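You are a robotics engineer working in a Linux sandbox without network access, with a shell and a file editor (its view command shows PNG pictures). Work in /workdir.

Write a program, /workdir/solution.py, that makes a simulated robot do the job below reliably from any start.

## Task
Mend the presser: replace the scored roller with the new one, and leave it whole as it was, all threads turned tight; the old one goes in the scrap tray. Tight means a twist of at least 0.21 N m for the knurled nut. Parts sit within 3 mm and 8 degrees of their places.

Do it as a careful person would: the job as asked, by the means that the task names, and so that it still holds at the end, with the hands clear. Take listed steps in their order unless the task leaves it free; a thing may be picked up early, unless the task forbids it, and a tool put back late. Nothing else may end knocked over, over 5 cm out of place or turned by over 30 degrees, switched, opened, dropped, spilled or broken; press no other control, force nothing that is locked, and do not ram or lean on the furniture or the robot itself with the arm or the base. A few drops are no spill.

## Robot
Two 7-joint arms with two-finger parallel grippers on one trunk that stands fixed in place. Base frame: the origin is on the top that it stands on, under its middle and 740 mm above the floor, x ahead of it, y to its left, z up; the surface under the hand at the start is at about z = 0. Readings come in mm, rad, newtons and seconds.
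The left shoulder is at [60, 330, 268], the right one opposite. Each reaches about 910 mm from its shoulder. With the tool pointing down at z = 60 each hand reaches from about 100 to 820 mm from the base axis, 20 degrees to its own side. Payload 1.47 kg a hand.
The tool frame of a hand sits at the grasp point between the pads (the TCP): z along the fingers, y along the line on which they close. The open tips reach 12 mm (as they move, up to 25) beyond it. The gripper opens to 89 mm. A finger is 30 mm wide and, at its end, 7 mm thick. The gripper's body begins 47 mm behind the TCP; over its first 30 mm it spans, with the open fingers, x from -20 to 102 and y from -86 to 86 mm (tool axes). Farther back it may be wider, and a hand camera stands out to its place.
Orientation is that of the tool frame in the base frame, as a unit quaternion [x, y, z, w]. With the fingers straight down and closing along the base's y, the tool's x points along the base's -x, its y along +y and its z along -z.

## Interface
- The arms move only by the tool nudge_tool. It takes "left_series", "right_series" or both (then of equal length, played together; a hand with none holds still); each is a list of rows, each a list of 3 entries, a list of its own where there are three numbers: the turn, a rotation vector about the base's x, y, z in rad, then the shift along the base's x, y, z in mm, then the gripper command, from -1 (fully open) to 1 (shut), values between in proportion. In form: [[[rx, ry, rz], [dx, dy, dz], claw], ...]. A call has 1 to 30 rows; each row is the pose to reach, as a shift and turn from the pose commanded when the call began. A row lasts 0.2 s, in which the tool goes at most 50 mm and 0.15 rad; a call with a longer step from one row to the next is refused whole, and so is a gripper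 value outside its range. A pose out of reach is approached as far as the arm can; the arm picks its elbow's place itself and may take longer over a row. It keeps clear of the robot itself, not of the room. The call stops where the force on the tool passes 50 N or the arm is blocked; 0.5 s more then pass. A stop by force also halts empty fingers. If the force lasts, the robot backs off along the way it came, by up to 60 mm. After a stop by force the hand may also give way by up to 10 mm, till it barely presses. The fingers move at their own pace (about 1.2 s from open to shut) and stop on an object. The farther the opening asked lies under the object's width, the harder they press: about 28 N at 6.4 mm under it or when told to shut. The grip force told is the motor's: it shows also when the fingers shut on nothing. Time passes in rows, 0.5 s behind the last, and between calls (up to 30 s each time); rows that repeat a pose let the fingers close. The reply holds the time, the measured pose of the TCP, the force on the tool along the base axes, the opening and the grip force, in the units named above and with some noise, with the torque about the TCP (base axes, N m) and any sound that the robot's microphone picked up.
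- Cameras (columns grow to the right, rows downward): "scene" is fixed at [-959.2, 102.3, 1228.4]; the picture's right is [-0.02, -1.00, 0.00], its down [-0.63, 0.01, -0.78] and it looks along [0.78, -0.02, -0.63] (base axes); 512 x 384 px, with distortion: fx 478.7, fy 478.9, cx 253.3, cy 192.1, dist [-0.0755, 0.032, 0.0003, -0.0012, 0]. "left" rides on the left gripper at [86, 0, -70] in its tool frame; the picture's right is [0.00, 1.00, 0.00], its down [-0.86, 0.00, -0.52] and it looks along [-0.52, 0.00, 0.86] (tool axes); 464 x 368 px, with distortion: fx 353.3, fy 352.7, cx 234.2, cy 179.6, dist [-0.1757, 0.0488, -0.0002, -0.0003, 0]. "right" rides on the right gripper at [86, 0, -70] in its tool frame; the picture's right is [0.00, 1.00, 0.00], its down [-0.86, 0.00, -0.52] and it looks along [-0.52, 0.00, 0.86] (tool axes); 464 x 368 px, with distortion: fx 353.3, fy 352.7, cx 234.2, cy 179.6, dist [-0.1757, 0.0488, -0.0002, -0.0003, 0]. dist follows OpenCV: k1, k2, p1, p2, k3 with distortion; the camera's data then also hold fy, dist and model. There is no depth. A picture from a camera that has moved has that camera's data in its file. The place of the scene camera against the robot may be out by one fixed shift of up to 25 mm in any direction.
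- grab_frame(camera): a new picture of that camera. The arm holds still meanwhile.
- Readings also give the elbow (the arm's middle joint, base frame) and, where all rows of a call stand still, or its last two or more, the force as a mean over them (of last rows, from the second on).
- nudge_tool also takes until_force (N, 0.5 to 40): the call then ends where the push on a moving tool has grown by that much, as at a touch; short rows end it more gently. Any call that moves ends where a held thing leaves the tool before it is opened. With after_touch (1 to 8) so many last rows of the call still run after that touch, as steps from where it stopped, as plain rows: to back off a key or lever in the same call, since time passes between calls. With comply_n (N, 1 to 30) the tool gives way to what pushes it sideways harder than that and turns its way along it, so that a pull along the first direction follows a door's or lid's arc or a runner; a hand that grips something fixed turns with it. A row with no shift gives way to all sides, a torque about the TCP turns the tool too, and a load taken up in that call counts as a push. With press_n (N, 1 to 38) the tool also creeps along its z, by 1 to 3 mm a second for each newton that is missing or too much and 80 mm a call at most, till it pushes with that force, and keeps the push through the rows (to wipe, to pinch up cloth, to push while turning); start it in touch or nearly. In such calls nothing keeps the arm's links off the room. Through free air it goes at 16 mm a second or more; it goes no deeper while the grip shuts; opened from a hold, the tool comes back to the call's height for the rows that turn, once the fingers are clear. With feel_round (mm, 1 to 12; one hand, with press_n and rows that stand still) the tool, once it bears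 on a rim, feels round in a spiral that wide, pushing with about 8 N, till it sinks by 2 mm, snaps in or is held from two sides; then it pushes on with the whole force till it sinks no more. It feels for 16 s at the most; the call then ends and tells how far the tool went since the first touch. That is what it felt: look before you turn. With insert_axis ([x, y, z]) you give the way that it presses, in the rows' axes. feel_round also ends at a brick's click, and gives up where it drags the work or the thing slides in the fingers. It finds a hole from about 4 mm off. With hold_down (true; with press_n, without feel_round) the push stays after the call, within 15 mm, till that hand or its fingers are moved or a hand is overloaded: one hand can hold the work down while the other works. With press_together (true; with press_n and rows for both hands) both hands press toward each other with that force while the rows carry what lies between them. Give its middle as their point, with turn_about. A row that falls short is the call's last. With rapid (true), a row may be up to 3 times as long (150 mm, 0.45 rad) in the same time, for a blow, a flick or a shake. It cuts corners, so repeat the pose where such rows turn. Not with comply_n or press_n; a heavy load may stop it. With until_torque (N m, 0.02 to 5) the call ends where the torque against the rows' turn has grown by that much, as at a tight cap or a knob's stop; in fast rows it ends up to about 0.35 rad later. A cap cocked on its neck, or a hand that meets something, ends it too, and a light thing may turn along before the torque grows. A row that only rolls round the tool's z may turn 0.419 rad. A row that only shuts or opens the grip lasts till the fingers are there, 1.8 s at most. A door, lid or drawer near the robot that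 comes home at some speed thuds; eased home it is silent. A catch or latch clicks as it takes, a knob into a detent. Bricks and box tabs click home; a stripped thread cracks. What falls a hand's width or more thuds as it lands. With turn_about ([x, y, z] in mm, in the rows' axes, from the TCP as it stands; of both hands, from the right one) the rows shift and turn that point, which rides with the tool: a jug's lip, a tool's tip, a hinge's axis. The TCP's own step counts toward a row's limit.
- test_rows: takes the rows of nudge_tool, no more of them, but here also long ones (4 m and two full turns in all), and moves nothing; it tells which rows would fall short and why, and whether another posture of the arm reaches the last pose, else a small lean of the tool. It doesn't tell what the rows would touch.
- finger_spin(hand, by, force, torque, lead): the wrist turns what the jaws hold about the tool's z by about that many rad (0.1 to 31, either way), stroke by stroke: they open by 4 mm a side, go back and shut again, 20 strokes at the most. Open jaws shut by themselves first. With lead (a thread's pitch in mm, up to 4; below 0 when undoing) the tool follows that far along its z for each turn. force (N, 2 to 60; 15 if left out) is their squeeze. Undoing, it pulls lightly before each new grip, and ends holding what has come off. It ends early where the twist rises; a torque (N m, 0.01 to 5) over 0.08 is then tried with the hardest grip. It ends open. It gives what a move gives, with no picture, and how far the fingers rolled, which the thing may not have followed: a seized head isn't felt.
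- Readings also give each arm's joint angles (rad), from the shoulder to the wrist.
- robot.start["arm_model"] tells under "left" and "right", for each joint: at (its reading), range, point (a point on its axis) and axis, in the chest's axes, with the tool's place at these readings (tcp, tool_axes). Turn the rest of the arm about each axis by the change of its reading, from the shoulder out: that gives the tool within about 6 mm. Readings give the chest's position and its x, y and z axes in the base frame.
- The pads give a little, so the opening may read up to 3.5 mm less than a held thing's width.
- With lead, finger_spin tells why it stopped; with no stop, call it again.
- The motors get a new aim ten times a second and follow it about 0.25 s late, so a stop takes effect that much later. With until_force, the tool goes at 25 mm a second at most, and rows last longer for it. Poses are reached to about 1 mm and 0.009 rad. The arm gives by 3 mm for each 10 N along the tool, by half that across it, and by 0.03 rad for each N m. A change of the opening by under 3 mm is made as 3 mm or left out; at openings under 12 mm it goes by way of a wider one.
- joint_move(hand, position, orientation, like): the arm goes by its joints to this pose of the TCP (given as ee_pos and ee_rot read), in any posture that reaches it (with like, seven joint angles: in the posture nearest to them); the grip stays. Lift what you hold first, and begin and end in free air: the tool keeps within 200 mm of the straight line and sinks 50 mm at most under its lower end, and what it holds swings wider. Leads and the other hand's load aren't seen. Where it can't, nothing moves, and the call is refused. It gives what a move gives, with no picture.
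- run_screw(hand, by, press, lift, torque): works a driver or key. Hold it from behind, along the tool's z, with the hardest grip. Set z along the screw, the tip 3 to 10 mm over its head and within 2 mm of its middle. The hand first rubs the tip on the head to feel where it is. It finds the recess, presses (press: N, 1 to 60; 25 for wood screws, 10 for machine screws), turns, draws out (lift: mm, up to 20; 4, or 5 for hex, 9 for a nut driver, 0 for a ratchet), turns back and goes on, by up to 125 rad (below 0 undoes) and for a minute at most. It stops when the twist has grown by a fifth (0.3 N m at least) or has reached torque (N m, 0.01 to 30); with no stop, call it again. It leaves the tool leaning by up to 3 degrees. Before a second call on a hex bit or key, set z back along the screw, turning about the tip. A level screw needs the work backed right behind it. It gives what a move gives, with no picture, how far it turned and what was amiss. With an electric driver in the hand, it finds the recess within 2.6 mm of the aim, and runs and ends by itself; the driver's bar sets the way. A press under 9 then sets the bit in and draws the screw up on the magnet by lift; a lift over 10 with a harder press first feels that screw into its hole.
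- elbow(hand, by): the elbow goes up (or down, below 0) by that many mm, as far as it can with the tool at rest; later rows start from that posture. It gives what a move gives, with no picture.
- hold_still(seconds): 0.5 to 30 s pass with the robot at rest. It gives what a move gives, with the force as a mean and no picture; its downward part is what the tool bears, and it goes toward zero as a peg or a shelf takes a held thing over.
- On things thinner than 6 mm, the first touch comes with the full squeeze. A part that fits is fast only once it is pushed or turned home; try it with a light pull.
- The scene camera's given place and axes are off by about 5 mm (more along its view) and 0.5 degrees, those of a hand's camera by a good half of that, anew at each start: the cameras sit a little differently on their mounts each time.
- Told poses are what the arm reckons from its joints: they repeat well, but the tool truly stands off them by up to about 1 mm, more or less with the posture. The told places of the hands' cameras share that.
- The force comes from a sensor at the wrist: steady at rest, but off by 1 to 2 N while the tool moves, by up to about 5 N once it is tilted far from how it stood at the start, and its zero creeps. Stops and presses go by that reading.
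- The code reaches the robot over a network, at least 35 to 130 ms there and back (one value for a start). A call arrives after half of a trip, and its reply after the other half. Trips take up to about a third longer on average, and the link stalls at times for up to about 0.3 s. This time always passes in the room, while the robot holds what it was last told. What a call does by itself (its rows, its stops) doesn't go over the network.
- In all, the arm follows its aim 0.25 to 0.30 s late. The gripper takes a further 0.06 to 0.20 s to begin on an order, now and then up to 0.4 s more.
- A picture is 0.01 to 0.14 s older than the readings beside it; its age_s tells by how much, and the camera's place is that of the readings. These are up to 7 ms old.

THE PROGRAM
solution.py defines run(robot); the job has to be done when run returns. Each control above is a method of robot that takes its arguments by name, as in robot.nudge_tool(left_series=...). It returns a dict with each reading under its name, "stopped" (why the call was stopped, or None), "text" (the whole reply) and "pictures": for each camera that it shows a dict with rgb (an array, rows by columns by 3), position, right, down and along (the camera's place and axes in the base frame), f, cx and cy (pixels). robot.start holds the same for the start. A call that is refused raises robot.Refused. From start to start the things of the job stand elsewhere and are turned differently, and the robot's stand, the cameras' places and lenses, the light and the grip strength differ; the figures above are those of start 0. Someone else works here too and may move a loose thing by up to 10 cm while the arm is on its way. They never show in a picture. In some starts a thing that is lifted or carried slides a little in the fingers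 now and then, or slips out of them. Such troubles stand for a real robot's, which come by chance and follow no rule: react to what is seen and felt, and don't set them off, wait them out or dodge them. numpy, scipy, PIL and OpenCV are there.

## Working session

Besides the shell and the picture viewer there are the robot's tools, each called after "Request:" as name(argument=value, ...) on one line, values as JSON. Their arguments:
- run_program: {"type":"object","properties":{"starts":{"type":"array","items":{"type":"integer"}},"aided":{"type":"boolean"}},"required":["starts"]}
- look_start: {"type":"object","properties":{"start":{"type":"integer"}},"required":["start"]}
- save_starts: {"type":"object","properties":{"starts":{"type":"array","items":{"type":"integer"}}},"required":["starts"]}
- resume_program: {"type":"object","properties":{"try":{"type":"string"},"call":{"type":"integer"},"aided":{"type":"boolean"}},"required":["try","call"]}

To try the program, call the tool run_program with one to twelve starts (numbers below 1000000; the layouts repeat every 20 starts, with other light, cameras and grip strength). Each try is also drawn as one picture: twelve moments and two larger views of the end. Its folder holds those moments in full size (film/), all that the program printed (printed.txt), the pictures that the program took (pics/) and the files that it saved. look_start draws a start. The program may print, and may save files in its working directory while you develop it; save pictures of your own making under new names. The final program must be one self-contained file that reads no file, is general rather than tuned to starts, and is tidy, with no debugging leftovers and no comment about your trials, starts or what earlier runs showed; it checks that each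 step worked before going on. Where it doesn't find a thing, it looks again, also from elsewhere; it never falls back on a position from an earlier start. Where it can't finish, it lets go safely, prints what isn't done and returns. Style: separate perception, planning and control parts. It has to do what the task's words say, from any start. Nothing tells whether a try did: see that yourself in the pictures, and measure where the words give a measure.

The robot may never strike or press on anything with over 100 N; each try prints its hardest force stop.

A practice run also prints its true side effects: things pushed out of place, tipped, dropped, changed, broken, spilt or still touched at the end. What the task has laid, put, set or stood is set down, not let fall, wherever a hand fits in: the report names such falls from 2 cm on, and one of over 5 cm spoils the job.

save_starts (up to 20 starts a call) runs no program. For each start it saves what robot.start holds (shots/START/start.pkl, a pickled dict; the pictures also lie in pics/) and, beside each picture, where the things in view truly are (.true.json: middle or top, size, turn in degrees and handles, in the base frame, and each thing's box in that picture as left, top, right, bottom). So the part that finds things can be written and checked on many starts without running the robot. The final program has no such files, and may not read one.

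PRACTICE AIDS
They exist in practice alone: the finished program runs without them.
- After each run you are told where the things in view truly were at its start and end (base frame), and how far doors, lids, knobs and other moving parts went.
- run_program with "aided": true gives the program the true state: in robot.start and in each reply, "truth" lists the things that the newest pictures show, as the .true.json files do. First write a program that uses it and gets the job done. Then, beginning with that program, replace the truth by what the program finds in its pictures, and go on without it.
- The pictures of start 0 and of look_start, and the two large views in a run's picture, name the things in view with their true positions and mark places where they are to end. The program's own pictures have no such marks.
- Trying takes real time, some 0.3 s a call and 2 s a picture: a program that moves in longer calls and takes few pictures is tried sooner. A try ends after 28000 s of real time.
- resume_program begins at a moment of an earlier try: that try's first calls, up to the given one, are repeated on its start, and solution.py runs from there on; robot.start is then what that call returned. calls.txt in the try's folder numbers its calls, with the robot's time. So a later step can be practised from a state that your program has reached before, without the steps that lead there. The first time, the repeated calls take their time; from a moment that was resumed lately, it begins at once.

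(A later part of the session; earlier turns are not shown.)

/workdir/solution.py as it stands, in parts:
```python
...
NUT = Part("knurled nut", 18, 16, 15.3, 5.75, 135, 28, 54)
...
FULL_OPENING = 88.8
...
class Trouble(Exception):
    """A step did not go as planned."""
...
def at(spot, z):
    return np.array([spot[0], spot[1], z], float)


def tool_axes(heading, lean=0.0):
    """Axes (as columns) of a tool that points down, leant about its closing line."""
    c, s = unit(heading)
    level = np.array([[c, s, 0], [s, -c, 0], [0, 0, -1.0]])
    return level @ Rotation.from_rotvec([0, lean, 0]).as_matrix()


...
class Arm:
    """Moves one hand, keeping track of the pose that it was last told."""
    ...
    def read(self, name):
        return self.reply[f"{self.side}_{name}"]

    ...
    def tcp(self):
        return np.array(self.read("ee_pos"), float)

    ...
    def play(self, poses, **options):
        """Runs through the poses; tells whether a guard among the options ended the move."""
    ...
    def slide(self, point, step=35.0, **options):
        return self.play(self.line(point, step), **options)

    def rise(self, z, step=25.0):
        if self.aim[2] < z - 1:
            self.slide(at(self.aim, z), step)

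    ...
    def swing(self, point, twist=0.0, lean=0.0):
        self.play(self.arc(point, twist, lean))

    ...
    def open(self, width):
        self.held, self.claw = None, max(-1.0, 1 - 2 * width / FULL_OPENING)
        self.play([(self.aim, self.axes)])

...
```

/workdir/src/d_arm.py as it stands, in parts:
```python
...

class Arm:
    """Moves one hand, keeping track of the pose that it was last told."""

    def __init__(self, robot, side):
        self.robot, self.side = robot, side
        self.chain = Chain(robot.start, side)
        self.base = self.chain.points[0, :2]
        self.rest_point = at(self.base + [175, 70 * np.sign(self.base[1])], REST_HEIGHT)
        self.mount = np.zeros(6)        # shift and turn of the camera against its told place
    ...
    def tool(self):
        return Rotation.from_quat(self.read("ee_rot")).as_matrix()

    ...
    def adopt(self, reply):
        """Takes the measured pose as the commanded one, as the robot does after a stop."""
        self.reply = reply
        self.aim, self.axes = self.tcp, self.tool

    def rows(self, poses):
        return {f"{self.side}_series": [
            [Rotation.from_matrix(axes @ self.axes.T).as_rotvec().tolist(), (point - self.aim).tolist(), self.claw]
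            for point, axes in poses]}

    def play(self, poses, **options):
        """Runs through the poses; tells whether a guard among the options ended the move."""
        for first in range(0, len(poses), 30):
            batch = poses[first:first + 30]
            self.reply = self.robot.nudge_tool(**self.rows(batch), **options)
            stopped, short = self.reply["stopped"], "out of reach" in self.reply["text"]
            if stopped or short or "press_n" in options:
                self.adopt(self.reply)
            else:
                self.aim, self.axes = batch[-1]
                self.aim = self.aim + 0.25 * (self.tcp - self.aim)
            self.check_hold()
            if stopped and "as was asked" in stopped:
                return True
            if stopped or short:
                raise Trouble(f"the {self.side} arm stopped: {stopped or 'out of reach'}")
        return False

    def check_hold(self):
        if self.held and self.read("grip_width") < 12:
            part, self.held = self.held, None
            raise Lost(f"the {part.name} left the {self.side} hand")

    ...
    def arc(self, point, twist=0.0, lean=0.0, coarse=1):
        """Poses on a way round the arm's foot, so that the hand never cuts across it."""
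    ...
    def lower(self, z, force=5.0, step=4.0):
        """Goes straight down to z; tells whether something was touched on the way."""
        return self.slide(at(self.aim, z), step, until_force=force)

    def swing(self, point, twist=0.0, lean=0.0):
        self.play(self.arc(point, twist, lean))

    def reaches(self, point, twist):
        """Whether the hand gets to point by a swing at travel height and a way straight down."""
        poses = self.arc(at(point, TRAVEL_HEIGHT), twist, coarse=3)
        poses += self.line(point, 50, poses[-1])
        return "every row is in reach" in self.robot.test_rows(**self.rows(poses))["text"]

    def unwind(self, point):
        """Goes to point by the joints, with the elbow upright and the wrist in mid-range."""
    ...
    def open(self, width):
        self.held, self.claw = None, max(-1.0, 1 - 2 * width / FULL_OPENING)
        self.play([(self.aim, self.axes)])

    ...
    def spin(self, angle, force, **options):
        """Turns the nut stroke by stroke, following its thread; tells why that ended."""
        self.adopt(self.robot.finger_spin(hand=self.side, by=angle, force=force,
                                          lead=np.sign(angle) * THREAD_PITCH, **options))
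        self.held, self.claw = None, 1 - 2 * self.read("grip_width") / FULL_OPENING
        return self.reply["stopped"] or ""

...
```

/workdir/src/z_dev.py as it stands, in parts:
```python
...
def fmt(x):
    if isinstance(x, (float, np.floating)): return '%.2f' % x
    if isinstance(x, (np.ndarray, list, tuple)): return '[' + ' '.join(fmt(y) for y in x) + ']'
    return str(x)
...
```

View /workdir/pics/m.png

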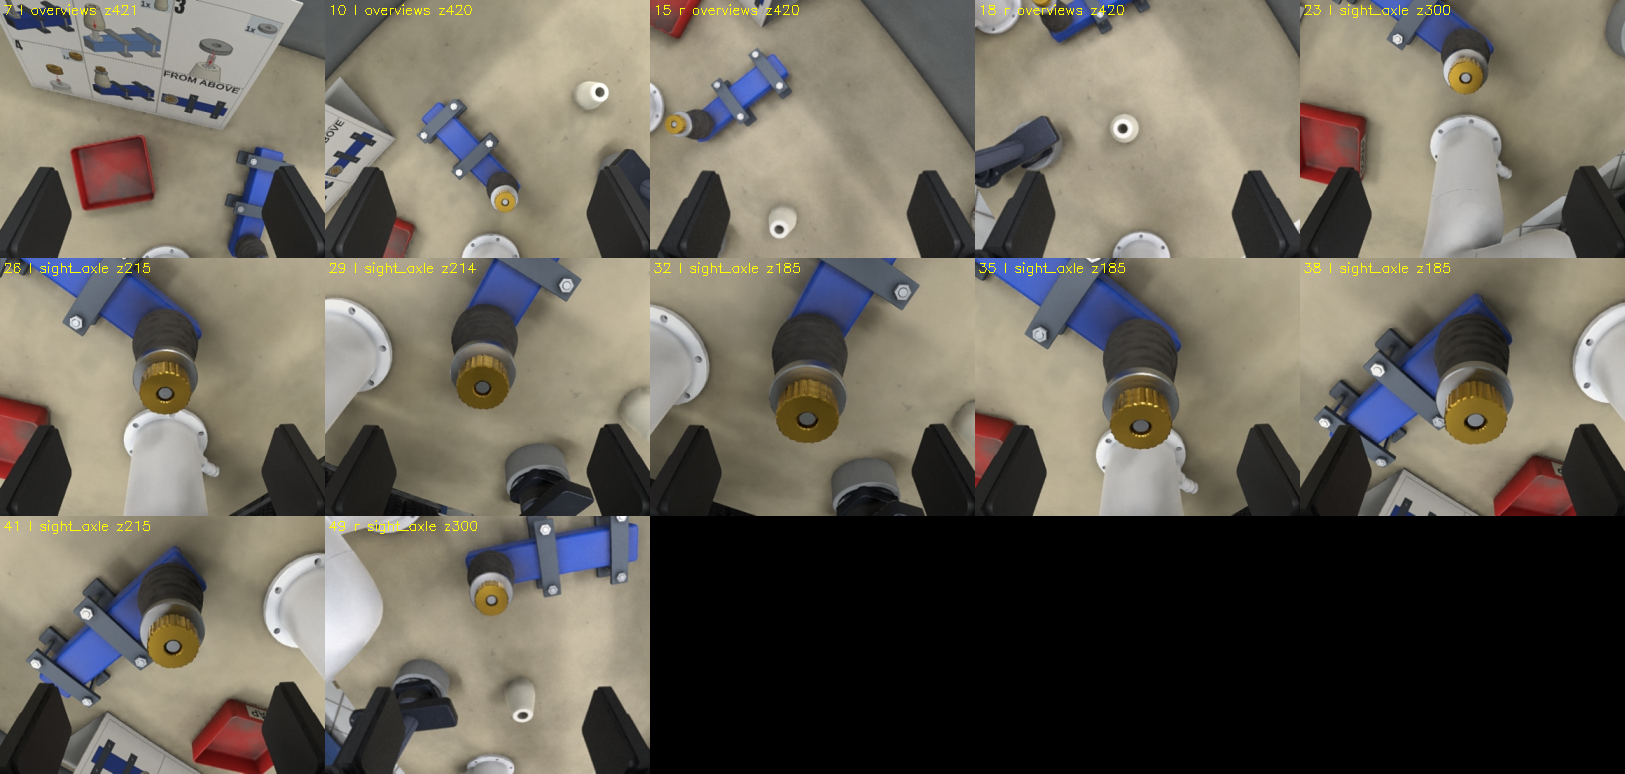

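```bash
cd /workdir && sed -n '/260.9/,+12p' runs/007_start0/printed.txt | cut -c1-420; echo ----; cut -c1-400 runs/009_start0/printed.txt; echo; tail -22 runs/008_start0/printed.txt | cut -c1-330; tail -14 runs/012_start21/calls.txt
```

```text
clock: 260.9 | ee_pos: [259.2, 81.1, 177.1] | wrist_force: [-0.1, -0.2, -1.5] | ft_torque: [0.05, -0.02, 0.01] | grip_width: 32.0 | grip_force: 28.0 | joint angles: [0.538, 0.012, 0.585, 2.183, -0.009, 0.939, -2.601] | fingers rolled: -3.142 | strokes: 2 | stopped: it has come off its thread and is still held
   truth knurled nut ([258.0, 81.0, 158.0], -167.0, 1) tcp [259.2  81.1 177.1]
   truth knurled nut ([258.0, 81.0, 194.0], -167.0, 0) tcp [259.1  81.1 212.3]
reset clock: 266.3 | ee_pos: [259.1, 81.2, 212.2] | wrist_force: [0.0, -0.2, -1.3] | ft_torque: [0.04, 0.0, 0.01] | grip_width: 32.0 | grip_force: 27.2 | joint angles: [1.023, -0.024, 0.098, 2.114, 0.002, 1.052, -0.002]
   truth knurled nut ([259.0, 82.0, 193.0], 44.0, 0) tcp [259.1  81.2 212.2]
arc [170.  20. 212.] [169.7  19.7 211.7] [1.152, -0.332, 0.105, 2.423, 0.042, 1.049, -0.035]
   truth knurled nut ([169.0, 20.0, 19.0], 52.0, 0) tcp [169.4  20.3  37.5]
  !! clock: 271.9 | ee_pos: [169.9, 20.1, 28.0] | wrist_force: [-0.2, -0.1, 0.1] | ft_torque: [0.02, -0.02, 0.01] | grip_width: 32.0 | grip_force: 28.0 | joint angles: [1.115, 0.094, 0.145, 2.623, -0.033, 0.428, 0.026] | stopped in row 7 (right hand): the force on the tool changed by as much as was asked; the commanded pose now lies on the row's line, as far along as the tool got
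touch clock: 271.9 | ee_pos: [169.9, 20.1, 28.0] | wrist_force: [-0.2, -0.1, 0.1] | ft_torque: [0.02, -0.02, 0.01] | grip_width: 32.0 | grip_force: 28.0 | joint angles: [1.115, 0.094, 0.145, 2.623, -0.033, 0.428, 0.026] | stopped in row 7 (right hand): the force on the tool changed by as much as was asked; the commanded pose now lies on the row's line, as far along as the tool got
   truth knurled nut ([170.0, 20.0, 9.0], 52.0, 0) tcp [169.9  20.1  28. ]
grip clock: 273.5 | ee_pos: [169.9, 20.1, 28.0] | wrist_force: [-0.2, 0.0, -0.2] | mean force: [-0.18, -0.02, -0.14] | ft_torque: [0.02, -0.03, 0.01] | grip_width: 55.2 | grip_force: 0.1 | joint angles: [1.115, 0.094, 0.145, 2.623, -0.033, 0.428, 0.026]
   truth knurled nut ([170.0, 20.0, 9.0], 52.0, 0) tcp [169.9  20.1  28. ]
   truth knurled nut ([170.0, 20.0, 9.0], 52.0, 0) tcp [169.8  19.7  80.4]
----
model True
clock: 427.5 | ee_pos: [259.7, 81.1, 175.8] | wrist_force: [-0.7, -1.4, 1.4] | ft_torque: [0.02, 0.04, 0.01] | grip_width: 32.0 | grip_force: 28.0 | joint angles: [0.827, 0.019, 0.291, 2.176, -0.005, 0.948, 0.003]
clock: 493.3 | ee_pos: [259.3, 81.1, 168.0] | wrist_force: [0.1, -0.2, -0.3] | mean force: [0.13, -0.14, -0.27] | ft_torque: [0.04, 0.01, 0.01] | grip_width: 48.0 | grip_force: 0.0 | joint angles: [0.653, 0.024, 0.471, 2.199, -0.017, 0.911, 2.641] | fingers rolled: 18.326 | strokes: 7
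   truth knurled nut ([259.0, 81.0, 149.0], 72.0, 0) tcp [259.3  81.1 168. ]
clock: 557.1 | ee_pos: [259.1, 80.5, 164.9] | wrist_force: [-0.1, 0.0, -0.3] | mean force: [-0.14, -0.06, -0.33] | ft_torque: [0.03, -0.01, 0.01] | grip_width: 48.0 | grip_force: 0.0 | joint angles: [0.613, 0.033, 0.513, 2.199, -0.026, 0.909, 2.658] | fingers rolled: 15.708 | strokes: 6
   truth knurled nut ([259.0, 81.0, 145.0], -108.0, 0) tcp [259.1  80.5 164.9]
clock: 604.8 | ee_pos: [258.9, 80.9, 163.6] | wrist_force: [-0.1, -0.3, -0.2] | mean force: [-0.07, -0.28, -0.33] | ft_torque: [0.06, -0.02, 0.01] | grip_width: 48.0 | grip_force: 0.0 | joint angles: [0.56, 0.044, 0.569, 2.192, -0.04, 0.916, -0.056] | fingers rolled: 6.562 | strokes: 5 | stopped: the twist at the wrist rose to the torque asked for
   truth knurled nut ([259.0, 81.0, 144.0], -111.0, 0) tcp [258.9  80.9 163.6]
{'stopped': 'the twist at the wrist rose to the torque asked for', 'clock': 604.8, 'fingers rolled': 6.562, 'strokes': 5, 'pictures': {}}
grip clock: 606.3 | ee_pos: [259.0, 80.9, 163.5] | wrist_force: [0.4, -0.7, 0.1] | mean force: [-0.04, -0.32, -0.25] | ft_torque: [0.2, 0.41, 0.12] | grip_width: 30.4 | grip_force: 28.1 | joint angles: [0.559, 0.044, 0.569, 2.192, -0.04, 0.916, -0.058]
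   truth knurled nut ([259.0, 81.0, 144.0], -111.0, 0) tcp [259.   80.9 163.5]
0 [-0.07, 0.0, 0.37] [0.825, 0.566, 0.001, 0.002] ([259.0, 81.0, 144.0], -111.0, 0)
   truth knurled nut ([259.0, 81.0, 144.0], -111.0, 0) tcp [259.   80.8 163.5]
grip clock: 608.5 | ee_pos: [259.0, 80.8, 163.5] | wrist_force: [0.0, -0.2, -0.4] | mean force: [0.04, -0.31, -0.29] | ft_torque: [0.05, 0.02, 0.01] | grip_width: 54.7 | grip_force: 0.0 | joint angles: [0.559, 0.04, 0.567, 2.197, -0.033, 0.909, -0.045]
   truth knurled nut ([259.0, 81.0, 144.0], -111.0, 0) tcp [259.2  80.6 223. ]

arc [170.  20. 215.] [170.3  19.6 214.8] [0.941, -0.349, 0.3, 2.416, 0.117, 1.063, -0.099]
grip clock: 405.2 | ee_pos: [170.4, 19.8, 214.7] | wrist_force: [0.2, -0.2, -0.5] | mean force: [0.25, -0.23, -0.51] | ft_torque: [0.05, 0.03, 0.01] | grip_width: 55.2 | grip_force: 0.0 | joint angles: [0.941, -0.347, 0.3, 2.414, 0.117, 1.065, -0.099]
grip clock: 409.6 | ee_pos: [170.2, 19.8, 28.1] | wrist_force: [0.0, -0.3, -0.1] | mean force: [0.01, -0.28, -0.15] | ft_torque: [0.05, 0.01, 0.01] | grip_width: 32.0 | grip_force: 28.1 | joint angles: [0.901, 0.098, 0.351, 2.625, -0.079, 0.428, 0.058]
   truth knurled nut ([170.0, 20.0, 9.0], 52.0, 0) tcp [170.2  19.8  28.1]
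arc [259.  81. 200.] [259.8  80.6 200. ] [0.799, -0.009, 0.319, 2.133, 0.0, 1.023, 0.002]
   truth knurled nut ([260.0, 81.0, 181.0], 43.0, 0) tcp [259.8  80.6 200. ]
OFFSET 3
  !! clock: 416.1 | ee_pos: [262.0, 81.1, 178.7] | wrist_force: [0.1, -0.2, 0.1] | ft_torque: [0.03, 0.03, 0.01] | grip_width: 32.0 | grip_force: 27.6 | joint angles: [0.798, 0.023, 0.319, 2.162, -0.012, 0.963, 0.007] | stopped in row 8 (right hand): the force on the tool changed by as much as was asked; the commanded pose now l
touch clock: 416.1 | ee_pos: [262.0, 81.1, 178.7] | wrist_force: [0.1, -0.2, 0.1] | ft_torque: [0.03, 0.03, 0.01] | grip_width: 32.0 | grip_force: 27.6 | joint angles: [0.798, 0.023, 0.319, 2.162, -0.012, 0.963, 0.007] | stopped in row 8 (right hand): the force on the tool changed by as much as was asked; the commanded pose now 
   truth knurled nut ([262.0, 82.0, 160.0], 43.0, 0) tcp [262.   81.1 178.7]
OFFSET 2
  !! clock: 419.3 | ee_pos: [261.2, 81.0, 178.6] | wrist_force: [0.2, 0.0, 0.0] | ft_torque: [0.02, 0.03, 0.01] | grip_width: 32.0 | grip_force: 27.8 | joint angles: [0.796, 0.016, 0.321, 2.173, -0.005, 0.951, 0.002] | stopped in row 9 (right hand): the force on the tool changed by as much as was asked; the commanded pose now li
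touch clock: 419.3 | ee_pos: [261.2, 81.0, 178.6] | wrist_force: [0.2, 0.0, 0.0] | ft_torque: [0.02, 0.03, 0.01] | grip_width: 32.0 | grip_force: 27.8 | joint angles: [0.796, 0.016, 0.321, 2.173, -0.005, 0.951, 0.002] | stopped in row 9 (right hand): the force on the tool changed by as much as was asked; the commanded pose now l
   truth knurled nut ([261.0, 82.0, 160.0], 43.0, 0) tcp [261.2  81.  178.6]
OFFSET 1
  !! clock: 422.8 | ee_pos: [259.3, 80.5, 177.2] | wrist_force: [-0.4, -0.2, -0.3] | ft_torque: [0.05, 0.04, 0.01] | grip_width: 32.0 | grip_force: 28.2 | joint angles: [0.796, 0.014, 0.323, 2.18, -0.003, 0.948, 0.003] | stopped in row 10 (right hand): the force on the tool changed by as much as was asked; the commanded pose now
touch clock: 422.8 | ee_pos: [259.3, 80.5, 177.2] | wrist_force: [-0.4, -0.2, -0.3] | ft_torque: [0.05, 0.04, 0.01] | grip_width: 32.0 | grip_force: 28.2 | joint angles: [0.796, 0.014, 0.323, 2.18, -0.003, 0.948, 0.003] | stopped in row 10 (right hand): the force on the tool changed by as much as was asked; the commanded pose no
   truth knurled nut ([259.0, 81.0, 158.0], 43.0, 0) tcp [259.3  80.5 177.2]
OFFSET 0
  !! clock: 426.0 | ee_pos: [259.3, 81.2, 177.5] | wrist_force: [0.1, -0.1, -0.9] | ft_torque: [0.02, 0.02, 0.01] | grip_width: 32.0 | grip_force: 28.4 | joint angles: [0.794, 0.014, 0.325, 2.176, -0.005, 0.949, 0.005] | stopped in row 9 (right hand): the force on the tool changed by as much as was asked; the commanded pose now 
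touch clock: 426.0 | ee_pos: [259.3, 81.2, 177.5] | wrist_force: [0.1, -0.1, -0.9] | ft_torque: [0.02, 0.02, 0.01] | grip_width: 32.0 | grip_force: 28.4 | joint angles: [0.794, 0.014, 0.325, 2.176, -0.005, 0.949, 0.005] | stopped in row 9 (right hand): the force on the tool changed by as much as was asked; the commanded pose now
   truth knurled nut ([259.0, 82.0, 159.0], 43.0, 0) tcp [259.3  81.2 177.5]
66 100.3 s grab_frame
67 101.1 s nudge_tool
68 102.8 s nudge_tool
69 106.8 s nudge_tool
70 109.4 s nudge_tool
71 179.8 s finger_spin
72 244.4 s finger_spin
73 310.9 s finger_spin
74 386.4 s finger_spin
75 458.7 s finger_spin
76 460.2 s nudge_tool
77 461.6 s nudge_tool
78 466.8 s nudge_tool
79 470.2 s nudge_tool
```

View /workdir/runs/012_start21/film.png

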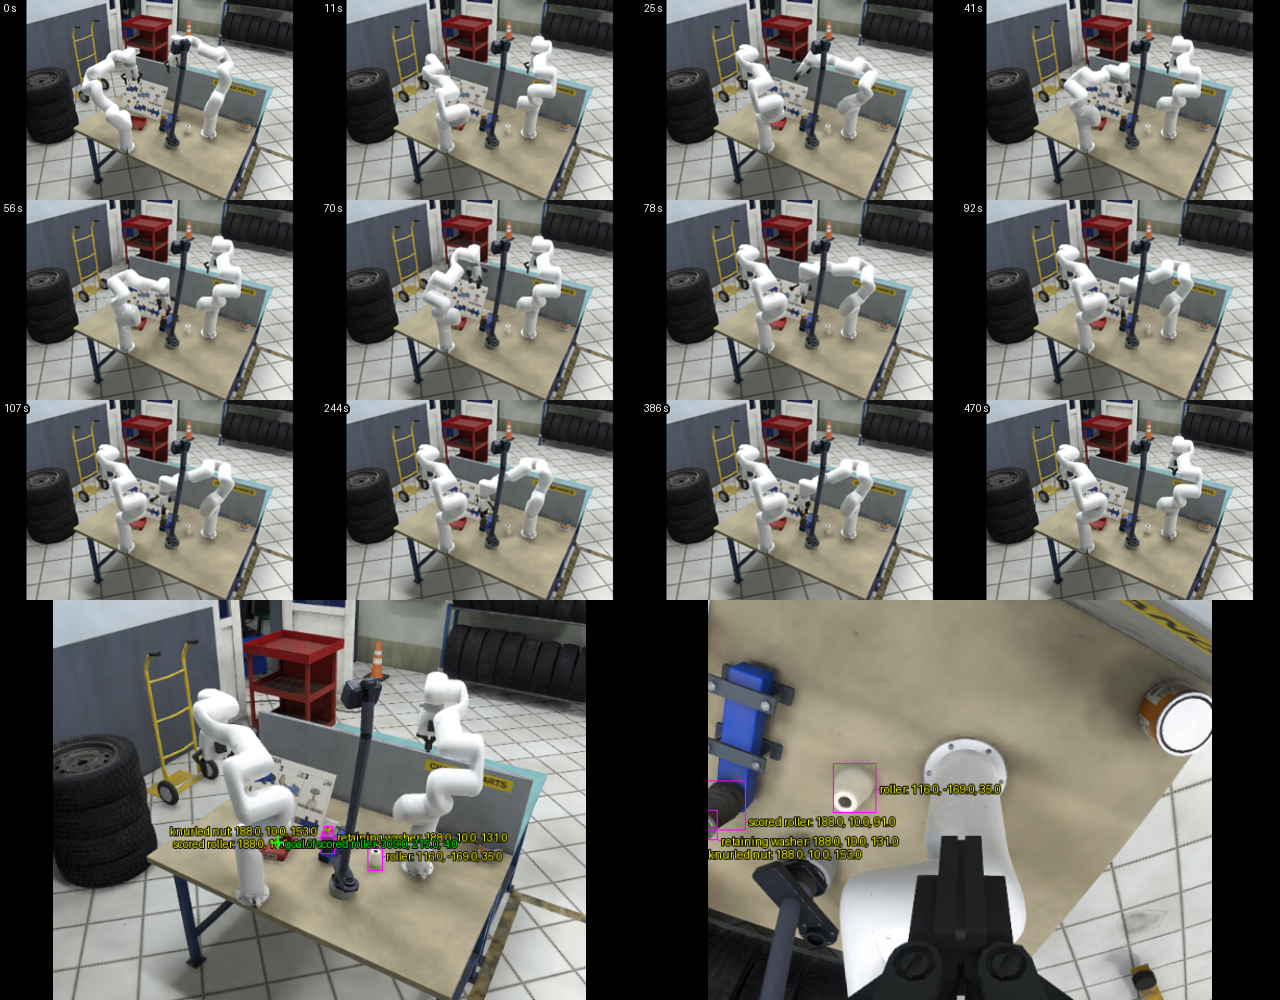

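```bash
cd /workdir && cat src/[a-e]_*.py src/z_dev.py > solution.py && cat >> solution.py <<'E'
def real_run(robot):
    arm=Arm(robot,'right'); arm.claw=1-2*48/88.8
    axle=np.array([188.0,9.5])
    def tr():
        o=robot.r.grab_frame(camera='right')
        for t in o['truth']:
            if t['name']=='knurled nut': return t['centre'],t['yaw'],t['tilt']
    def rep(tag): print(tag,arm.reply['clock'],arm.tcp,'F',arm.read('wrist_force'),'T',arm.read('ft_torque'),'w',arm.read('grip_width'),'tw %.2f'%arm.twist)
    def roll(by,dz,step=.3,**kw):
        n=int(np.ceil(abs(by)/step)); return arm.play([(arm.aim+[0,0,dz*k/n],tool_axes(arm.heading+by*k/n)) for k in range(1,n+1)],**kw)
    rep('start'); print(tr(),arm.read('joint angles'))
    z=169.0-3
    arm.swing(at(axle,z),-0.8)
    for k in range(14):
        arm.claw=1; arm.play([(arm.aim,arm.axes)]*2); rep('grip')
        roll(1.6,0.38); z+=.38; rep('rolled')
        z0=arm.tcp[2]; t=arm.slide(arm.aim+[0,0,8],1,until_force=6); rep('pull %s %.1f'%(t,arm.tcp[2]-z0)); print('   ',tr())
        if not t:
            arm.rise(200,5); rep('up'); print(tr()); break
        arm.slide(at(axle,z)); arm.open(46); roll(-1.6,0)
E
```

```text
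(no output)
```

Request:
resume_program(try="runs/012_start21", call=72, aided=true)

```text
start 21: the program ran to its end; ended at 312 s after 50 calls; force stops 0; side effects: br nut is still touched; picture: runs/013_start21/film.png
truly, at the start (base frame, mm): roller middle [116.0, -169.0, 35.0], turned -19.0 degrees; retaining washer middle [188.0, 10.0, 131.0], turned -135.0 degrees; knurled nut middle [188.0, 10.0, 144.0], turned -135.0 degrees; scored roller middle [188.0, 10.0, 91.0], turned -135.0 degrees; scrap top [309.0, 215.0, 4.0], turned -119.0 degrees; leaflet middle [521.0, 99.0, 133.0], turned -136.0 degrees; scrap tray middle [309.0, 215.0, 20.0], turned -119.0 degrees
truly, at the end (base frame, mm): roller middle [116.0, -169.0, 35.0], turned -19.0 degrees; retaining washer middle [188.0, 10.0, 131.0], turned -135.0 degrees; knurled nut middle [186.0, 13.0, 185.0], turned -63.0 degrees; scored roller middle [188.0, 10.0, 91.0], turned -135.0 degrees; scrap top [309.0, 215.0, 4.0], turned -119.0 degrees; scrap tray middle [309.0, 215.0, 20.0], turned -119.0 degrees; leaflet middle [521.0, 99.0, 133.0], turned -136.0 degrees
start 244.4 [187.7   9.4 169.6] F [-0.2, -0.4, 0.0] T [0.05, -0.04, 0.0] w 47.9 tw 2.62
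([188.0, 10.0, 150.0], 15.0, 0) [1.035, -0.284, 0.178, 2.506, 0.047, 0.923, -2.651]
grip 252.3 [187.8   9.3 166.2] F [-0.1, -0.9, 0.3] T [0.09, -0.04, -0.01] w 31.7 tw -0.80
rolled 254.1 [188.3   9.2 166.1] F [0.6, -1.1, 0.2] T [0.11, -0.02, -0.03] w 31.7 tw 0.80
pull True 0.0 255.4 [188.3   9.2 166.1] F [0.3, -1.0, 0.2] T [0.1, -0.01, 0.03] w 31.7 tw 0.81
    ([188.0, 10.0, 151.0], 106.0, 0)
grip 260.9 [188.2   9.7 167. ] F [2.4, -1.3, 0.3] T [0.05, -0.02, 0.0] w 31.7 tw -0.79
rolled 262.8 [187.9   9.7 167.4] F [0.4, -1.6, 0.5] T [0.14, 0.0, -0.02] w 31.7 tw 0.81
pull True 0.0 264.2 [187.9   9.7 167.4] F [-0.1, -1.1, 0.5] T [0.12, -0.01, 0.03] w 31.7 tw 0.80
    ([188.0, 10.0, 151.0], -162.0, 0)
grip 269.5 [187.8   9.  166.3] F [1.1, -3.2, 1.1] T [0.09, -0.03, -0.01] w 31.4 tw -0.79
rolled 271.4 [188.4   8.9 166.9] F [1.6, -5.3, 0.9] T [0.16, -0.06, -0.04] w 31.4 tw 0.81
pull True 0.0 272.7 [188.4   8.9 166.9] F [0.0, -1.7, 0.2] T [0.15, -0.05, 0.03] w 31.4 tw 0.81
    ([188.0, 10.0, 151.0], -70.0, 0)
grip 278.6 [187.8   9.5 166.6] F [0.7, -3.2, 0.6] T [0.1, -0.06, 0.0] w 31.7 tw -0.79
rolled 280.5 [188.3   9.2 167. ] F [1.9, -3.7, 0.0] T [0.1, -0.06, -0.04] w 31.7 tw 0.81
pull True 0.0 282.1 [188.3   9.2 167. ] F [-0.1, -1.4, 0.0] T [0.09, -0.04, -0.03] w 31.7 tw 0.81
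    ([188.0, 10.0, 152.0], 22.0, 0)
grip 288.0 [187.7   9.4 167.5] F [1.5, -4.1, 1.1] T [0.04, -0.01, -0.03] w 30.4 tw -0.80
rolled 289.8 [188.2   9.1 167.9] F [1.2, -4.3, 0.9] T [0.13, -0.05, -0.04] w 30.4 tw 0.80
pull True 0.0 291.1 [188.1   9.1 167.9] F [2.3, -1.5, 0.3] T [0.12, -0.05, -0.03] w 30.4 tw 0.80
    ([188.0, 10.0, 152.0], 114.0, 0)
grip 297.0 [187.3   9.2 167.8] F [1.5, -5.1, 1.7] T [0.01, -0.02, -0.01] w 32.0 tw -0.80
rolled 298.8 [188.6   8.9 168.2] F [3.2, -6.7, 1.0] T [0.12, -0.34, -0.04] w 32.0 tw 0.80
pull True 0.0 300.3 [188.5   8.9 168.2] F [2.0, -4.1, 0.6] T [0.13, -0.07, 0.0] w 32.0 tw 0.80
    ([188.0, 10.0, 153.0], -155.0, 0)
grip 306.3 [187.6   9.4 167.9] F [1.5, -5.8, 2.1] T [0.0, -0.07, 0.0] w 30.4 tw -0.80
rolled 308.2 [188.2   9.2 168.2] F [3.6, -5.9, 0.2] T [0.01, -0.13, 0.01] w 30.4 tw 0.80
pull False 8.6 310.4 [186.   11.8 176.8] F [-0.2, -0.6, -0.4] T [0.09, -0.03, -0.01] w 30.4 tw 0.80
    ([186.0, 13.0, 161.0], -63.0, 0)
up 312.1 [186.4  11.7 200.3] F [-0.2, -0.7, -0.5] T [0.1, -0.04, -0.01] w 30.4 tw 0.79
([186.0, 13.0, 185.0], -63.0, 0)
```

```bash
cd /workdir && python - <<'E'
s=open('src/d_arm.py').read()
a=s.index('    def play(self'); b=s.index('    def check_hold')
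s=s[:a]+'''    def play(self, poses, **options):
        """Runs through the poses; tells whether a guard among the options ended the move."""
        for first in range(0, len(poses), 30):
            batch = poses[first:first + 30]
            self.reply = self.robot.nudge_tool(**self.rows(batch), **options)
            stopped, short = self.reply["stopped"] or "", "out of reach" in self.reply["text"]
            if short or "measured one" in stopped or "feel_round" in options:
                self.adopt(self.reply)
            elif stopped:
                self.aim, self.axes = nearest_on_way([(self.aim, self.axes)] + batch, self.tcp, self.tool)
            else:
                self.aim, self.axes = batch[-1]
            if "press_n" in options:
                self.aim = at(self.aim, self.tcp[2])
            self.check_hold()
            if "as was asked" in stopped or stopped and "feel_round" in options:
                return True
            if stopped or short and np.linalg.norm(self.aim - batch[-1][0]) > 3:
                raise Trouble(f"the {self.side} arm stopped: {stopped or 'out of reach'}")
        return False

'''+s[b:]
s=s.replace('''class Arm:''','''def nearest_on_way(poses, point, axes):
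    """The pose on the way through the given ones that lies nearest to a measured pose."""
    way = [(p0 + (p1 - p0) * k, Rotation.from_rotvec(Rotation.from_matrix(a1 @ a0.T).as_rotvec() * k).as_matrix() @ a0)
           for (p0, a0), (p1, a1) in zip(poses, poses[1:]) for k in np.linspace(0, 1, 21)]
    return min(way, key=lambda pose: np.sum((pose[0] - point) ** 2) + 2000 * np.sum((pose[1] - axes) ** 2))


class Arm:''')
s=s.replace('''        self.play(self.arc(point, twist, lean))
''','''        self.play(self.arc(point, twist, lean))
        self.aim = self.aim + 0.2 * (self.tcp - self.aim)      # in free air a lasting difference is drift

    def roll(self, angle, climb=0.0, step=0.3, **options):
        """Turns about the upright axis of what the jaws hold, rising by climb on the way."""
        pivot, count = self.aim + self.axes @ self.offset, int(np.ceil(abs(angle) / step))
        turns = [(tool_axes(self.heading + angle * k), k) for k in np.arange(1, count + 1) / count]
        return self.play([(pivot - axes @ self.offset + [0, 0, climb * k], axes) for axes, k in turns], **options)
''').replace('''        self.held, self.claw = None, max(-1.0, 1 - 2 * width / FULL_OPENING)
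''','''        self.held, self.offset = None, np.zeros(3)
        self.claw = max(-1.0, 1 - 2 * width / FULL_OPENING)
''')
open('src/d_arm.py','w').write(s)
E
tail -5 runs/013_start21/calls.txt
cat src/[a-e]_*.py src/z_dev.py > solution.py && cat >> solution.py <<'E'
def real_run(robot):
    arm=Arm(robot,'right'); arm.claw=1; arm.held=NUT; arm.hang=24.3
    axle=np.array([188.1,9.4])
    def tr():
        o=robot.r.grab_frame(camera='right')
        for t in o['truth']:
            if t['name']=='knurled nut': return t['centre'],t['yaw'],t['tilt']
    def rep(tag): print(tag,arm.reply['clock'],fmt(arm.tcp[:2]-axle),'under %.1f'%(arm.tcp[2]-arm.hang),'F',arm.read('wrist_force'),'T',arm.read('ft_torque'),'w',arm.read('grip_width'),(arm.reply['stopped'] or '')[-150:] if 'feel' in tag or 'torq' in tag else '')
    arm.unwind(at(axle,200)); print(tr(),arm.tcp)
    for off in ((0,0),(0.6,0),(0,-0.8),(-1.2,0),(0,2)):
        print('OFF',off)
        arm.swing(at(axle+off,154+arm.hang),0)
        t=arm.lower(141+arm.hang,3,1); rep('touch')
        arm.play([(arm.aim,arm.axes)]*6,press_n=5); rep('press')
        arm.roll(1.2,0,.15,press_n=5); rep('roll'); print('   ',tr())
        arm.rise(160+arm.hang,3)
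    for off in ((1,0),(0,-2),(-2.5,1)):
        print('OFF',off)
        arm.unwind(at(axle,200)); arm.swing(at(axle+off,154+arm.hang),0)
        t=arm.lower(141+arm.hang,3,1); rep('touch')
        arm.play([(arm.aim,arm.axes)]*3,press_n=8,feel_round=4); rep('feel'); print(arm.reply['text'][-250:]); print('   ',tr())
        arm.rise(160+arm.hang,3)
    arm.unwind(at(axle,200)); arm.swing(at(axle,154+arm.hang),2.0)
    t=arm.lower(141+arm.hang,3,1); rep('touch')
    arm.roll(-4,0,.15,press_n=5); rep('start'); print('   ',tr())
    z=arm.aim[2]; t=arm.slide(arm.aim+[0,0,8],1,until_force=6); rep('pull %s'%t)
    for k in range(12):
        arm.open(46); arm.swing(at(axle,z),2.0); arm.claw=1; arm.play([(arm.aim,arm.axes)]*2)
        try: t=arm.roll(-4,-.95,.14,until_torque=.12)
        except Trouble as e: print(e); t=True
        z=arm.aim[2]; rep('torq %s %.2f'%(t,arm.twist))
        if t: break
    print(tr())
    for k in range(14):
        arm.roll(-.03); rep('more %.3f %.3f'%(arm.twist,np.arctan2(arm.tool[0,1],-arm.tool[1,1])))
        if k%4==3: print(tr())
        if abs(arm.read('ft_torque')[2])>1.0: break
E
```

```text
118 308.2 s nudge_tool
119 310.4 s nudge_tool
120 310.4 s grab_frame
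121 312.1 s nudge_tool
122 312.1 s grab_frame
```

Request:
resume_program(try="runs/013_start21", call=121, aided=true)

```text
start 21: the program ran to its end; ended at 504 s after 94 calls; force stops 0; side effects: br washer is still touched; br nut is still touched; picture: runs/014_start21/film.png
truly, at the start (base frame, mm): roller middle [116.0, -169.0, 35.0], turned -19.0 degrees; retaining washer middle [188.0, 10.0, 131.0], turned -135.0 degrees; knurled nut middle [188.0, 10.0, 144.0], turned -135.0 degrees; scored roller middle [188.0, 10.0, 91.0], turned -135.0 degrees; scrap top [309.0, 215.0, 4.0], turned -119.0 degrees; leaflet middle [521.0, 99.0, 133.0], turned -136.0 degrees; scrap tray middle [309.0, 215.0, 20.0], turned -119.0 degrees
truly, at the end (base frame, mm): roller middle [116.0, -169.0, 35.0], turned -19.0 degrees; retaining washer middle [188.0, 10.0, 131.0], turned -178.0 degrees; knurled nut middle [188.0, 10.0, 148.0], turned 115.0 degrees; scored roller middle [188.0, 10.0, 91.0], turned -135.0 degrees; scrap top [309.0, 215.0, 4.0], turned -119.0 degrees; scrap tray middle [309.0, 215.0, 20.0], turned -119.0 degrees; leaflet middle [521.0, 99.0, 133.0], turned -136.0 degrees
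ed one
    ([188.0, 10.0, 153.0], 33.0, 0)
touch 416.6 [-0.30 0.10] under 144.8 F [-1.7, -1.0, 0.3] T [0.15, -0.1, 0.0] w 30.4 
start 422.7 [0.60 -0.70] under 138.5 F [0.6, -3.9, 4.9] T [0.15, -0.08, 0.03] w 30.4 
    ([188.0, 10.0, 152.0], -82.0, 0)
pull True 424.3 [0.60 -0.70] under 138.5 F [-0.3, -0.7, 0.2] T [0.17, -0.14, -0.03] w 30.4 
torq False -2.00 441.6 [0.30 0.10] under 137.6 F [-0.8, -0.9, 0.3] T [0.13, -0.07, 0.0] w 31.7 
torq False -2.00 458.2 [0.10 0.10] under 136.1 F [-0.9, -0.8, 0.2] T [0.15, -0.08, 0.01] w 31.4 
torq False -2.00 475.5 [0.20 0.20] under 135.6 F [-0.7, -0.6, 0.3] T [0.14, -0.08, 0.01] w 30.4 
the right arm stopped: stopped in row 23 (right hand): the torque grew by the amount asked; the commanded pose is now the measured one
torq True -1.04 491.9 [-0.20 0.00] under 135.0 F [-0.5, -0.9, 0.2] T [0.17, -0.04, -0.09] w 31.7 stopped in row 23 (right hand): the torque grew by the amount asked; the commanded pose is now the measured one
([188.0, 10.0, 148.0], 138.0, 0)
more -1.070 0.148 492.8 [-0.20 0.00] under 135.0 F [-0.3, -1.1, 0.3] T [0.17, -0.05, 0.12] w 31.7 
more -1.100 0.118 493.6 [-0.20 0.00] under 135.0 F [-0.1, -1.0, 0.3] T [0.15, -0.04, 0.13] w 31.7 
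more -1.130 0.088 494.4 [-0.20 0.10] under 135.0 F [-0.2, -0.9, 0.3] T [0.14, -0.05, 0.12] w 31.7 
more -1.160 0.056 495.2 [-0.20 0.10] under 135.0 F [-0.5, -1.1, 0.2] T [0.17, -0.08, 0.13] w 31.7 
([188.0, 10.0, 148.0], 132.0, 0)
more -1.190 0.024 496.1 [-0.20 0.10] under 135.0 F [-0.3, -1.1, 0.2] T [0.17, -0.05, 0.14] w 31.7 
more -1.220 -0.004 496.9 [-0.20 0.10] under 135.0 F [-0.4, -0.8, 0.1] T [0.14, -0.05, 0.13] w 31.7 
more -1.250 -0.032 497.7 [-0.20 0.10] under 135.0 F [-0.4, -1.0, 0.2] T [0.17, -0.07, 0.14] w 31.7 
more -1.280 -0.064 498.5 [-0.20 0.10] under 135.0 F [0.0, -1.2, 0.5] T [0.19, -0.03, 0.13] w 31.7 
([188.0, 10.0, 148.0], 125.0, 0)
more -1.310 -0.096 499.4 [-0.20 0.10] under 135.0 F [-0.2, -1.5, 0.5] T [0.22, -0.06, 0.15] w 31.7 
more -1.340 -0.122 500.2 [-0.20 0.10] under 135.0 F [0.0, -1.4, 0.6] T [0.22, -0.04, 0.15] w 31.7 
more -1.370 -0.154 501.0 [-0.20 0.10] under 135.0 F [-0.2, -1.2, 0.2] T [0.19, -0.07, 0.15] w 31.7 
more -1.400 -0.182 501.8 [-0.20 0.10] under 135.0 F [-0.4, -1.2, 0.2] T [0.17, -0.08, 0.14] w 31.7 
([188.0, 10.0, 148.0], 118.0, 0)
more -1.430 -0.216 502.7 [-0.20 0.10] under 135.0 F [0.0, -1.3, 0.2] T [0.2, -0.02, 0.13] w 31.7 
more -1.460 -0.244 503.5 [-0.20 0.20] under 135.0 F [-0.2, -1.4, 0.4] T [0.22, -0.04, 0.14] w 31.7
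```

```bash
cd /workdir && cut -c1-330 runs/014_start21/printed.txt | head -60
```

```text
([188.0, 10.0, 185.0], -109.0, 0) [188.3   9.5 200.4]
OFF (0, 0)
touch 317.9 [0.00 -0.50] under 144.0 F [-1.9, -1.6, 0.7] T [0.1, -0.05, -0.01] w 30.4 
press 319.7 [0.00 -0.50] under 144.0 F [-1.5, -2.3, 2.9] T [0.09, -0.06, 0.01] w 30.4 
roll 321.9 [-0.20 0.20] under 141.8 F [-1.6, -0.9, 3.3] T [0.1, -0.03, -0.12] w 31.4 
    ([188.0, 10.0, 153.0], -107.0, 0)
OFF (0.6, 0)
touch 329.7 [0.20 0.50] under 142.1 F [-0.9, -1.0, 0.2] T [0.17, -0.07, 0.0] w 31.4 
press 331.6 [0.20 0.50] under 142.1 F [-1.6, -3.3, 4.8] T [0.1, -0.06, 0.0] w 31.4 
roll 333.8 [0.30 -0.30] under 139.7 F [-0.3, -1.5, 2.8] T [0.05, 0.02, -0.16] w 31.7 
    ([188.0, 10.0, 153.0], -176.0, 0)
OFF (0, -0.8)
touch 342.2 [-0.10 -0.40] under 140.1 F [-0.6, 0.6, -1.8] T [0.14, 0.01, -0.01] w 31.4 
press 344.1 [-0.10 -0.40] under 140.0 F [-1.7, -3.0, 4.3] T [0.08, 0.01, 0.0] w 31.4 
roll 346.3 [0.60 -0.40] under 137.7 F [1.8, -1.3, 2.4] T [0.15, -0.02, -0.22] w 31.7 
    ([188.0, 10.0, 153.0], 115.0, 0)
OFF (-1.2, 0)
touch 354.2 [-0.90 -0.10] under 143.5 F [0.6, -1.8, -0.1] T [0.08, -0.08, 0.0] w 31.7 
press 356.0 [-0.50 0.40] under 143.5 F [1.2, -4.0, 4.4] T [0.04, -0.1, 0.0] w 31.7 
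roll 358.3 [-0.30 0.30] under 138.0 F [3.0, 1.5, -1.8] T [0.12, -0.09, -0.16] w 31.4 
    ([188.0, 10.0, 153.0], 111.0, 0)
OFF (0, 2)
touch 366.3 [0.50 1.70] under 144.0 F [-0.1, -1.6, 0.0] T [0.14, -0.02, -0.01] w 31.4 
press 368.1 [0.60 1.70] under 144.0 F [-1.1, -3.7, 4.5] T [0.09, -0.05, -0.02] w 31.4 
roll 370.3 [-1.70 1.60] under 137.8 F [-5.0, -3.7, 1.6] T [0.07, -0.04, -0.45] w 31.4 
    ([188.0, 10.0, 153.0], 93.0, 0)
OFF (1, 0)
touch 378.8 [1.10 0.80] under 143.8 F [-0.3, 0.1, 0.1] T [0.19, -0.05, 0.0] w 31.4 
feel 385.7 [0.30 1.00] under 138.1 F [-0.1, 0.0, 1.0] T [0.22, -0.06, -0.06] w 30.4 stopped in row 3 (right hand): it sank and bears again, or is held from two sides; the commanded pose is now the measured one
ouch: [-0.2, -0.7, -0.1]
chest position: [-0.0, -0.0, 268.2]
chest axes: [[1.0, 0.0, 0.0], [0.0, 1.0, 0.0], [0.0, 0.0, 1.0]]
stopped in row 3 (right hand): it sank and bears again, or is held from two sides; the commanded pose is now the measured one
    ([188.0, 10.0, 153.0], 27.0, 0)
OFF (0, -2)
touch 392.8 [-0.10 -1.70] under 145.8 F [-0.9, -1.2, 1.1] T [0.12, -0.11, 0.01] w 30.4 
feel 395.9 [0.60 1.00] under 139.0 F [-0.7, -0.4, 0.6] T [0.16, -0.12, -0.01] w 30.4 stopped in row 3 (right hand): it sank and bears again, or is held from two sides; the commanded pose is now the measured one
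 touch: [0.7, 2.3, -6.5]
chest position: [-0.0, -0.0, 268.2]
chest axes: [[1.0, 0.0, 0.0], [0.0, 1.0, 0.0], [0.0, 0.0, 1.0]]
stopped in row 3 (right hand): it sank and bears again, or is held from two sides; the commanded pose is now the measured one
    ([188.0, 10.0, 153.0], 33.0, 0)
OFF (-2.5, 1)
touch 402.5 [-2.80 0.80] under 146.2 F [-0.3, -1.0, 0.5] T [0.16, -0.04, 0.0] w 30.4 
feel 406.9 [0.50 1.00] under 139.2 F [0.0, -0.7, 0.2] T [0.16, -0.04, -0.01] w 30.4 stopped in row 3 (right hand): it sank and bears again, or is held from two sides; the commanded pose is now the measured one
touch: [3.0, -0.5, -6.9]
chest position: [-0.0, -0.0, 268.2]
chest axes: [[1.0, 0.0, 0.0], [0.0, 1.0, 0.0], [0.0, 0.0, 1.0]]
stopped in row 3 (right hand): it sank and bears again, or is held from two sides; the commanded pose is now the measured one
    ([188.0, 10.0, 153.0], 33.0, 0)
touch 416.6 [-0.30 0.10] under 144.8 F [-1.7, -1.0, 0.3] T [0.15, -0.1, 0.0] w 30.4 
start 422.7 [0.60 -0.70] under 138.5 F [0.6, -3.9, 4.9] T [0.15, -0.08, 0.03] w 30.4 
    ([188.0, 10.0, 152.0], -82.0, 0)
pull True 424.3 [0.60 -0.70] under 138.5 F [-0.3, -0.7, 0.2] T [0.17, -0.14, -0.03] w 30.4 
torq False -2.00 441.6 [0.30 0.10] under 137.6 F [-0.8, -0.9, 0.3] T [0.13, -0.07, 0.0] w 31.7 
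torq False -2.00 458.2 [0.10 0.10] under 136.1 F [-0.9, -0.8, 0.2] T [0.15, -0.08, 0.01] w 31.4 
torq False -2.00 475.5 [0.20 0.20] under 135.6 F [-0.7, -0.6, 0.3] T [0.14, -0.08, 0.01] w 30.4 
the right arm stopped: stopped in row 23 (right hand): the torque grew by the amount asked; the commanded pose is now the measured one
torq True -1.04 491.9 [-0.20 0.00] under 135.0 F [-0.5, -0.9, 0.2] T [0.17, -0.04, -0.09] w 31.7 stopped in row 23 (right hand): the torque grew by the amount asked; the commanded pose is now the measured one
([188.0, 10.0, 148.0], 138.0, 0)
```

```bash
cd /workdir && sed -i 's/if "as was asked" in stopped or stopped and/if "asked" in stopped or stopped and/' src/d_arm.py && tail -2 runs/014_start21/calls.txt && cat src/[a-e]_*.py src/z_dev.py > solution.py && cat >> solution.py <<'E'
def real_run(robot):
    arm=Arm(robot,'right'); arm.claw=1; arm.hang=28
    axle=np.array([188.1,9.6])
    def tr():
        o=robot.r.grab_frame(camera='right')
        return [(t['centre'],t['yaw'],t['tilt']) for t in o['truth'] if t['name'] in('knurled nut',)]
    def rep(tag): print(tag,arm.reply['clock'],fmt(arm.tcp[:2]-axle),'under %.1f'%(arm.tcp[2]-arm.hang),'F',arm.read('wrist_force'),'T',arm.read('ft_torque')[2],'w',arm.read('grip_width'),arm.read('grip_force'),'h %.1f'%np.degrees(np.arctan2(arm.tool[0,1],-arm.tool[1,1])),[l for l in arm.reply['text'].split('\n') if 'sound' in l or 'crack' in l])
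    arm.open(48); arm.rise(200); arm.unwind(at(axle,200)); z=167
    for k in range(12):
        arm.open(46); arm.swing(at(axle,max(z,163)),2.0); arm.claw=1; arm.play([(arm.aim,arm.axes)]*2); rep('grip')
        t=arm.roll(-4,-.95 if z>163.9 else 0,.14,until_torque=.12)
        z=arm.aim[2]; rep('torq %s %.2f'%(t,arm.twist)); print(tr())
        if t: break
    for tq in (.15,.2,.25,.3,.35,.45):
        arm.open(46); arm.swing(at(axle,163),1.0); arm.claw=1; arm.play([(arm.aim,arm.axes)]*2); rep('grip')
        t=arm.roll(-1.2,0,.04,until_torque=tq); rep('torq %.2f %s %.2f'%(tq,t,arm.twist)); print(tr())
    arm.open(46); arm.swing(at(axle,163),1.0)
    print(arm.spin(1.5,20,torque=.45),arm.reply['fingers rolled']); rep('spin'); print(tr())
E
```

```text
214 502.7 s nudge_tool
215 503.5 s nudge_tool
```

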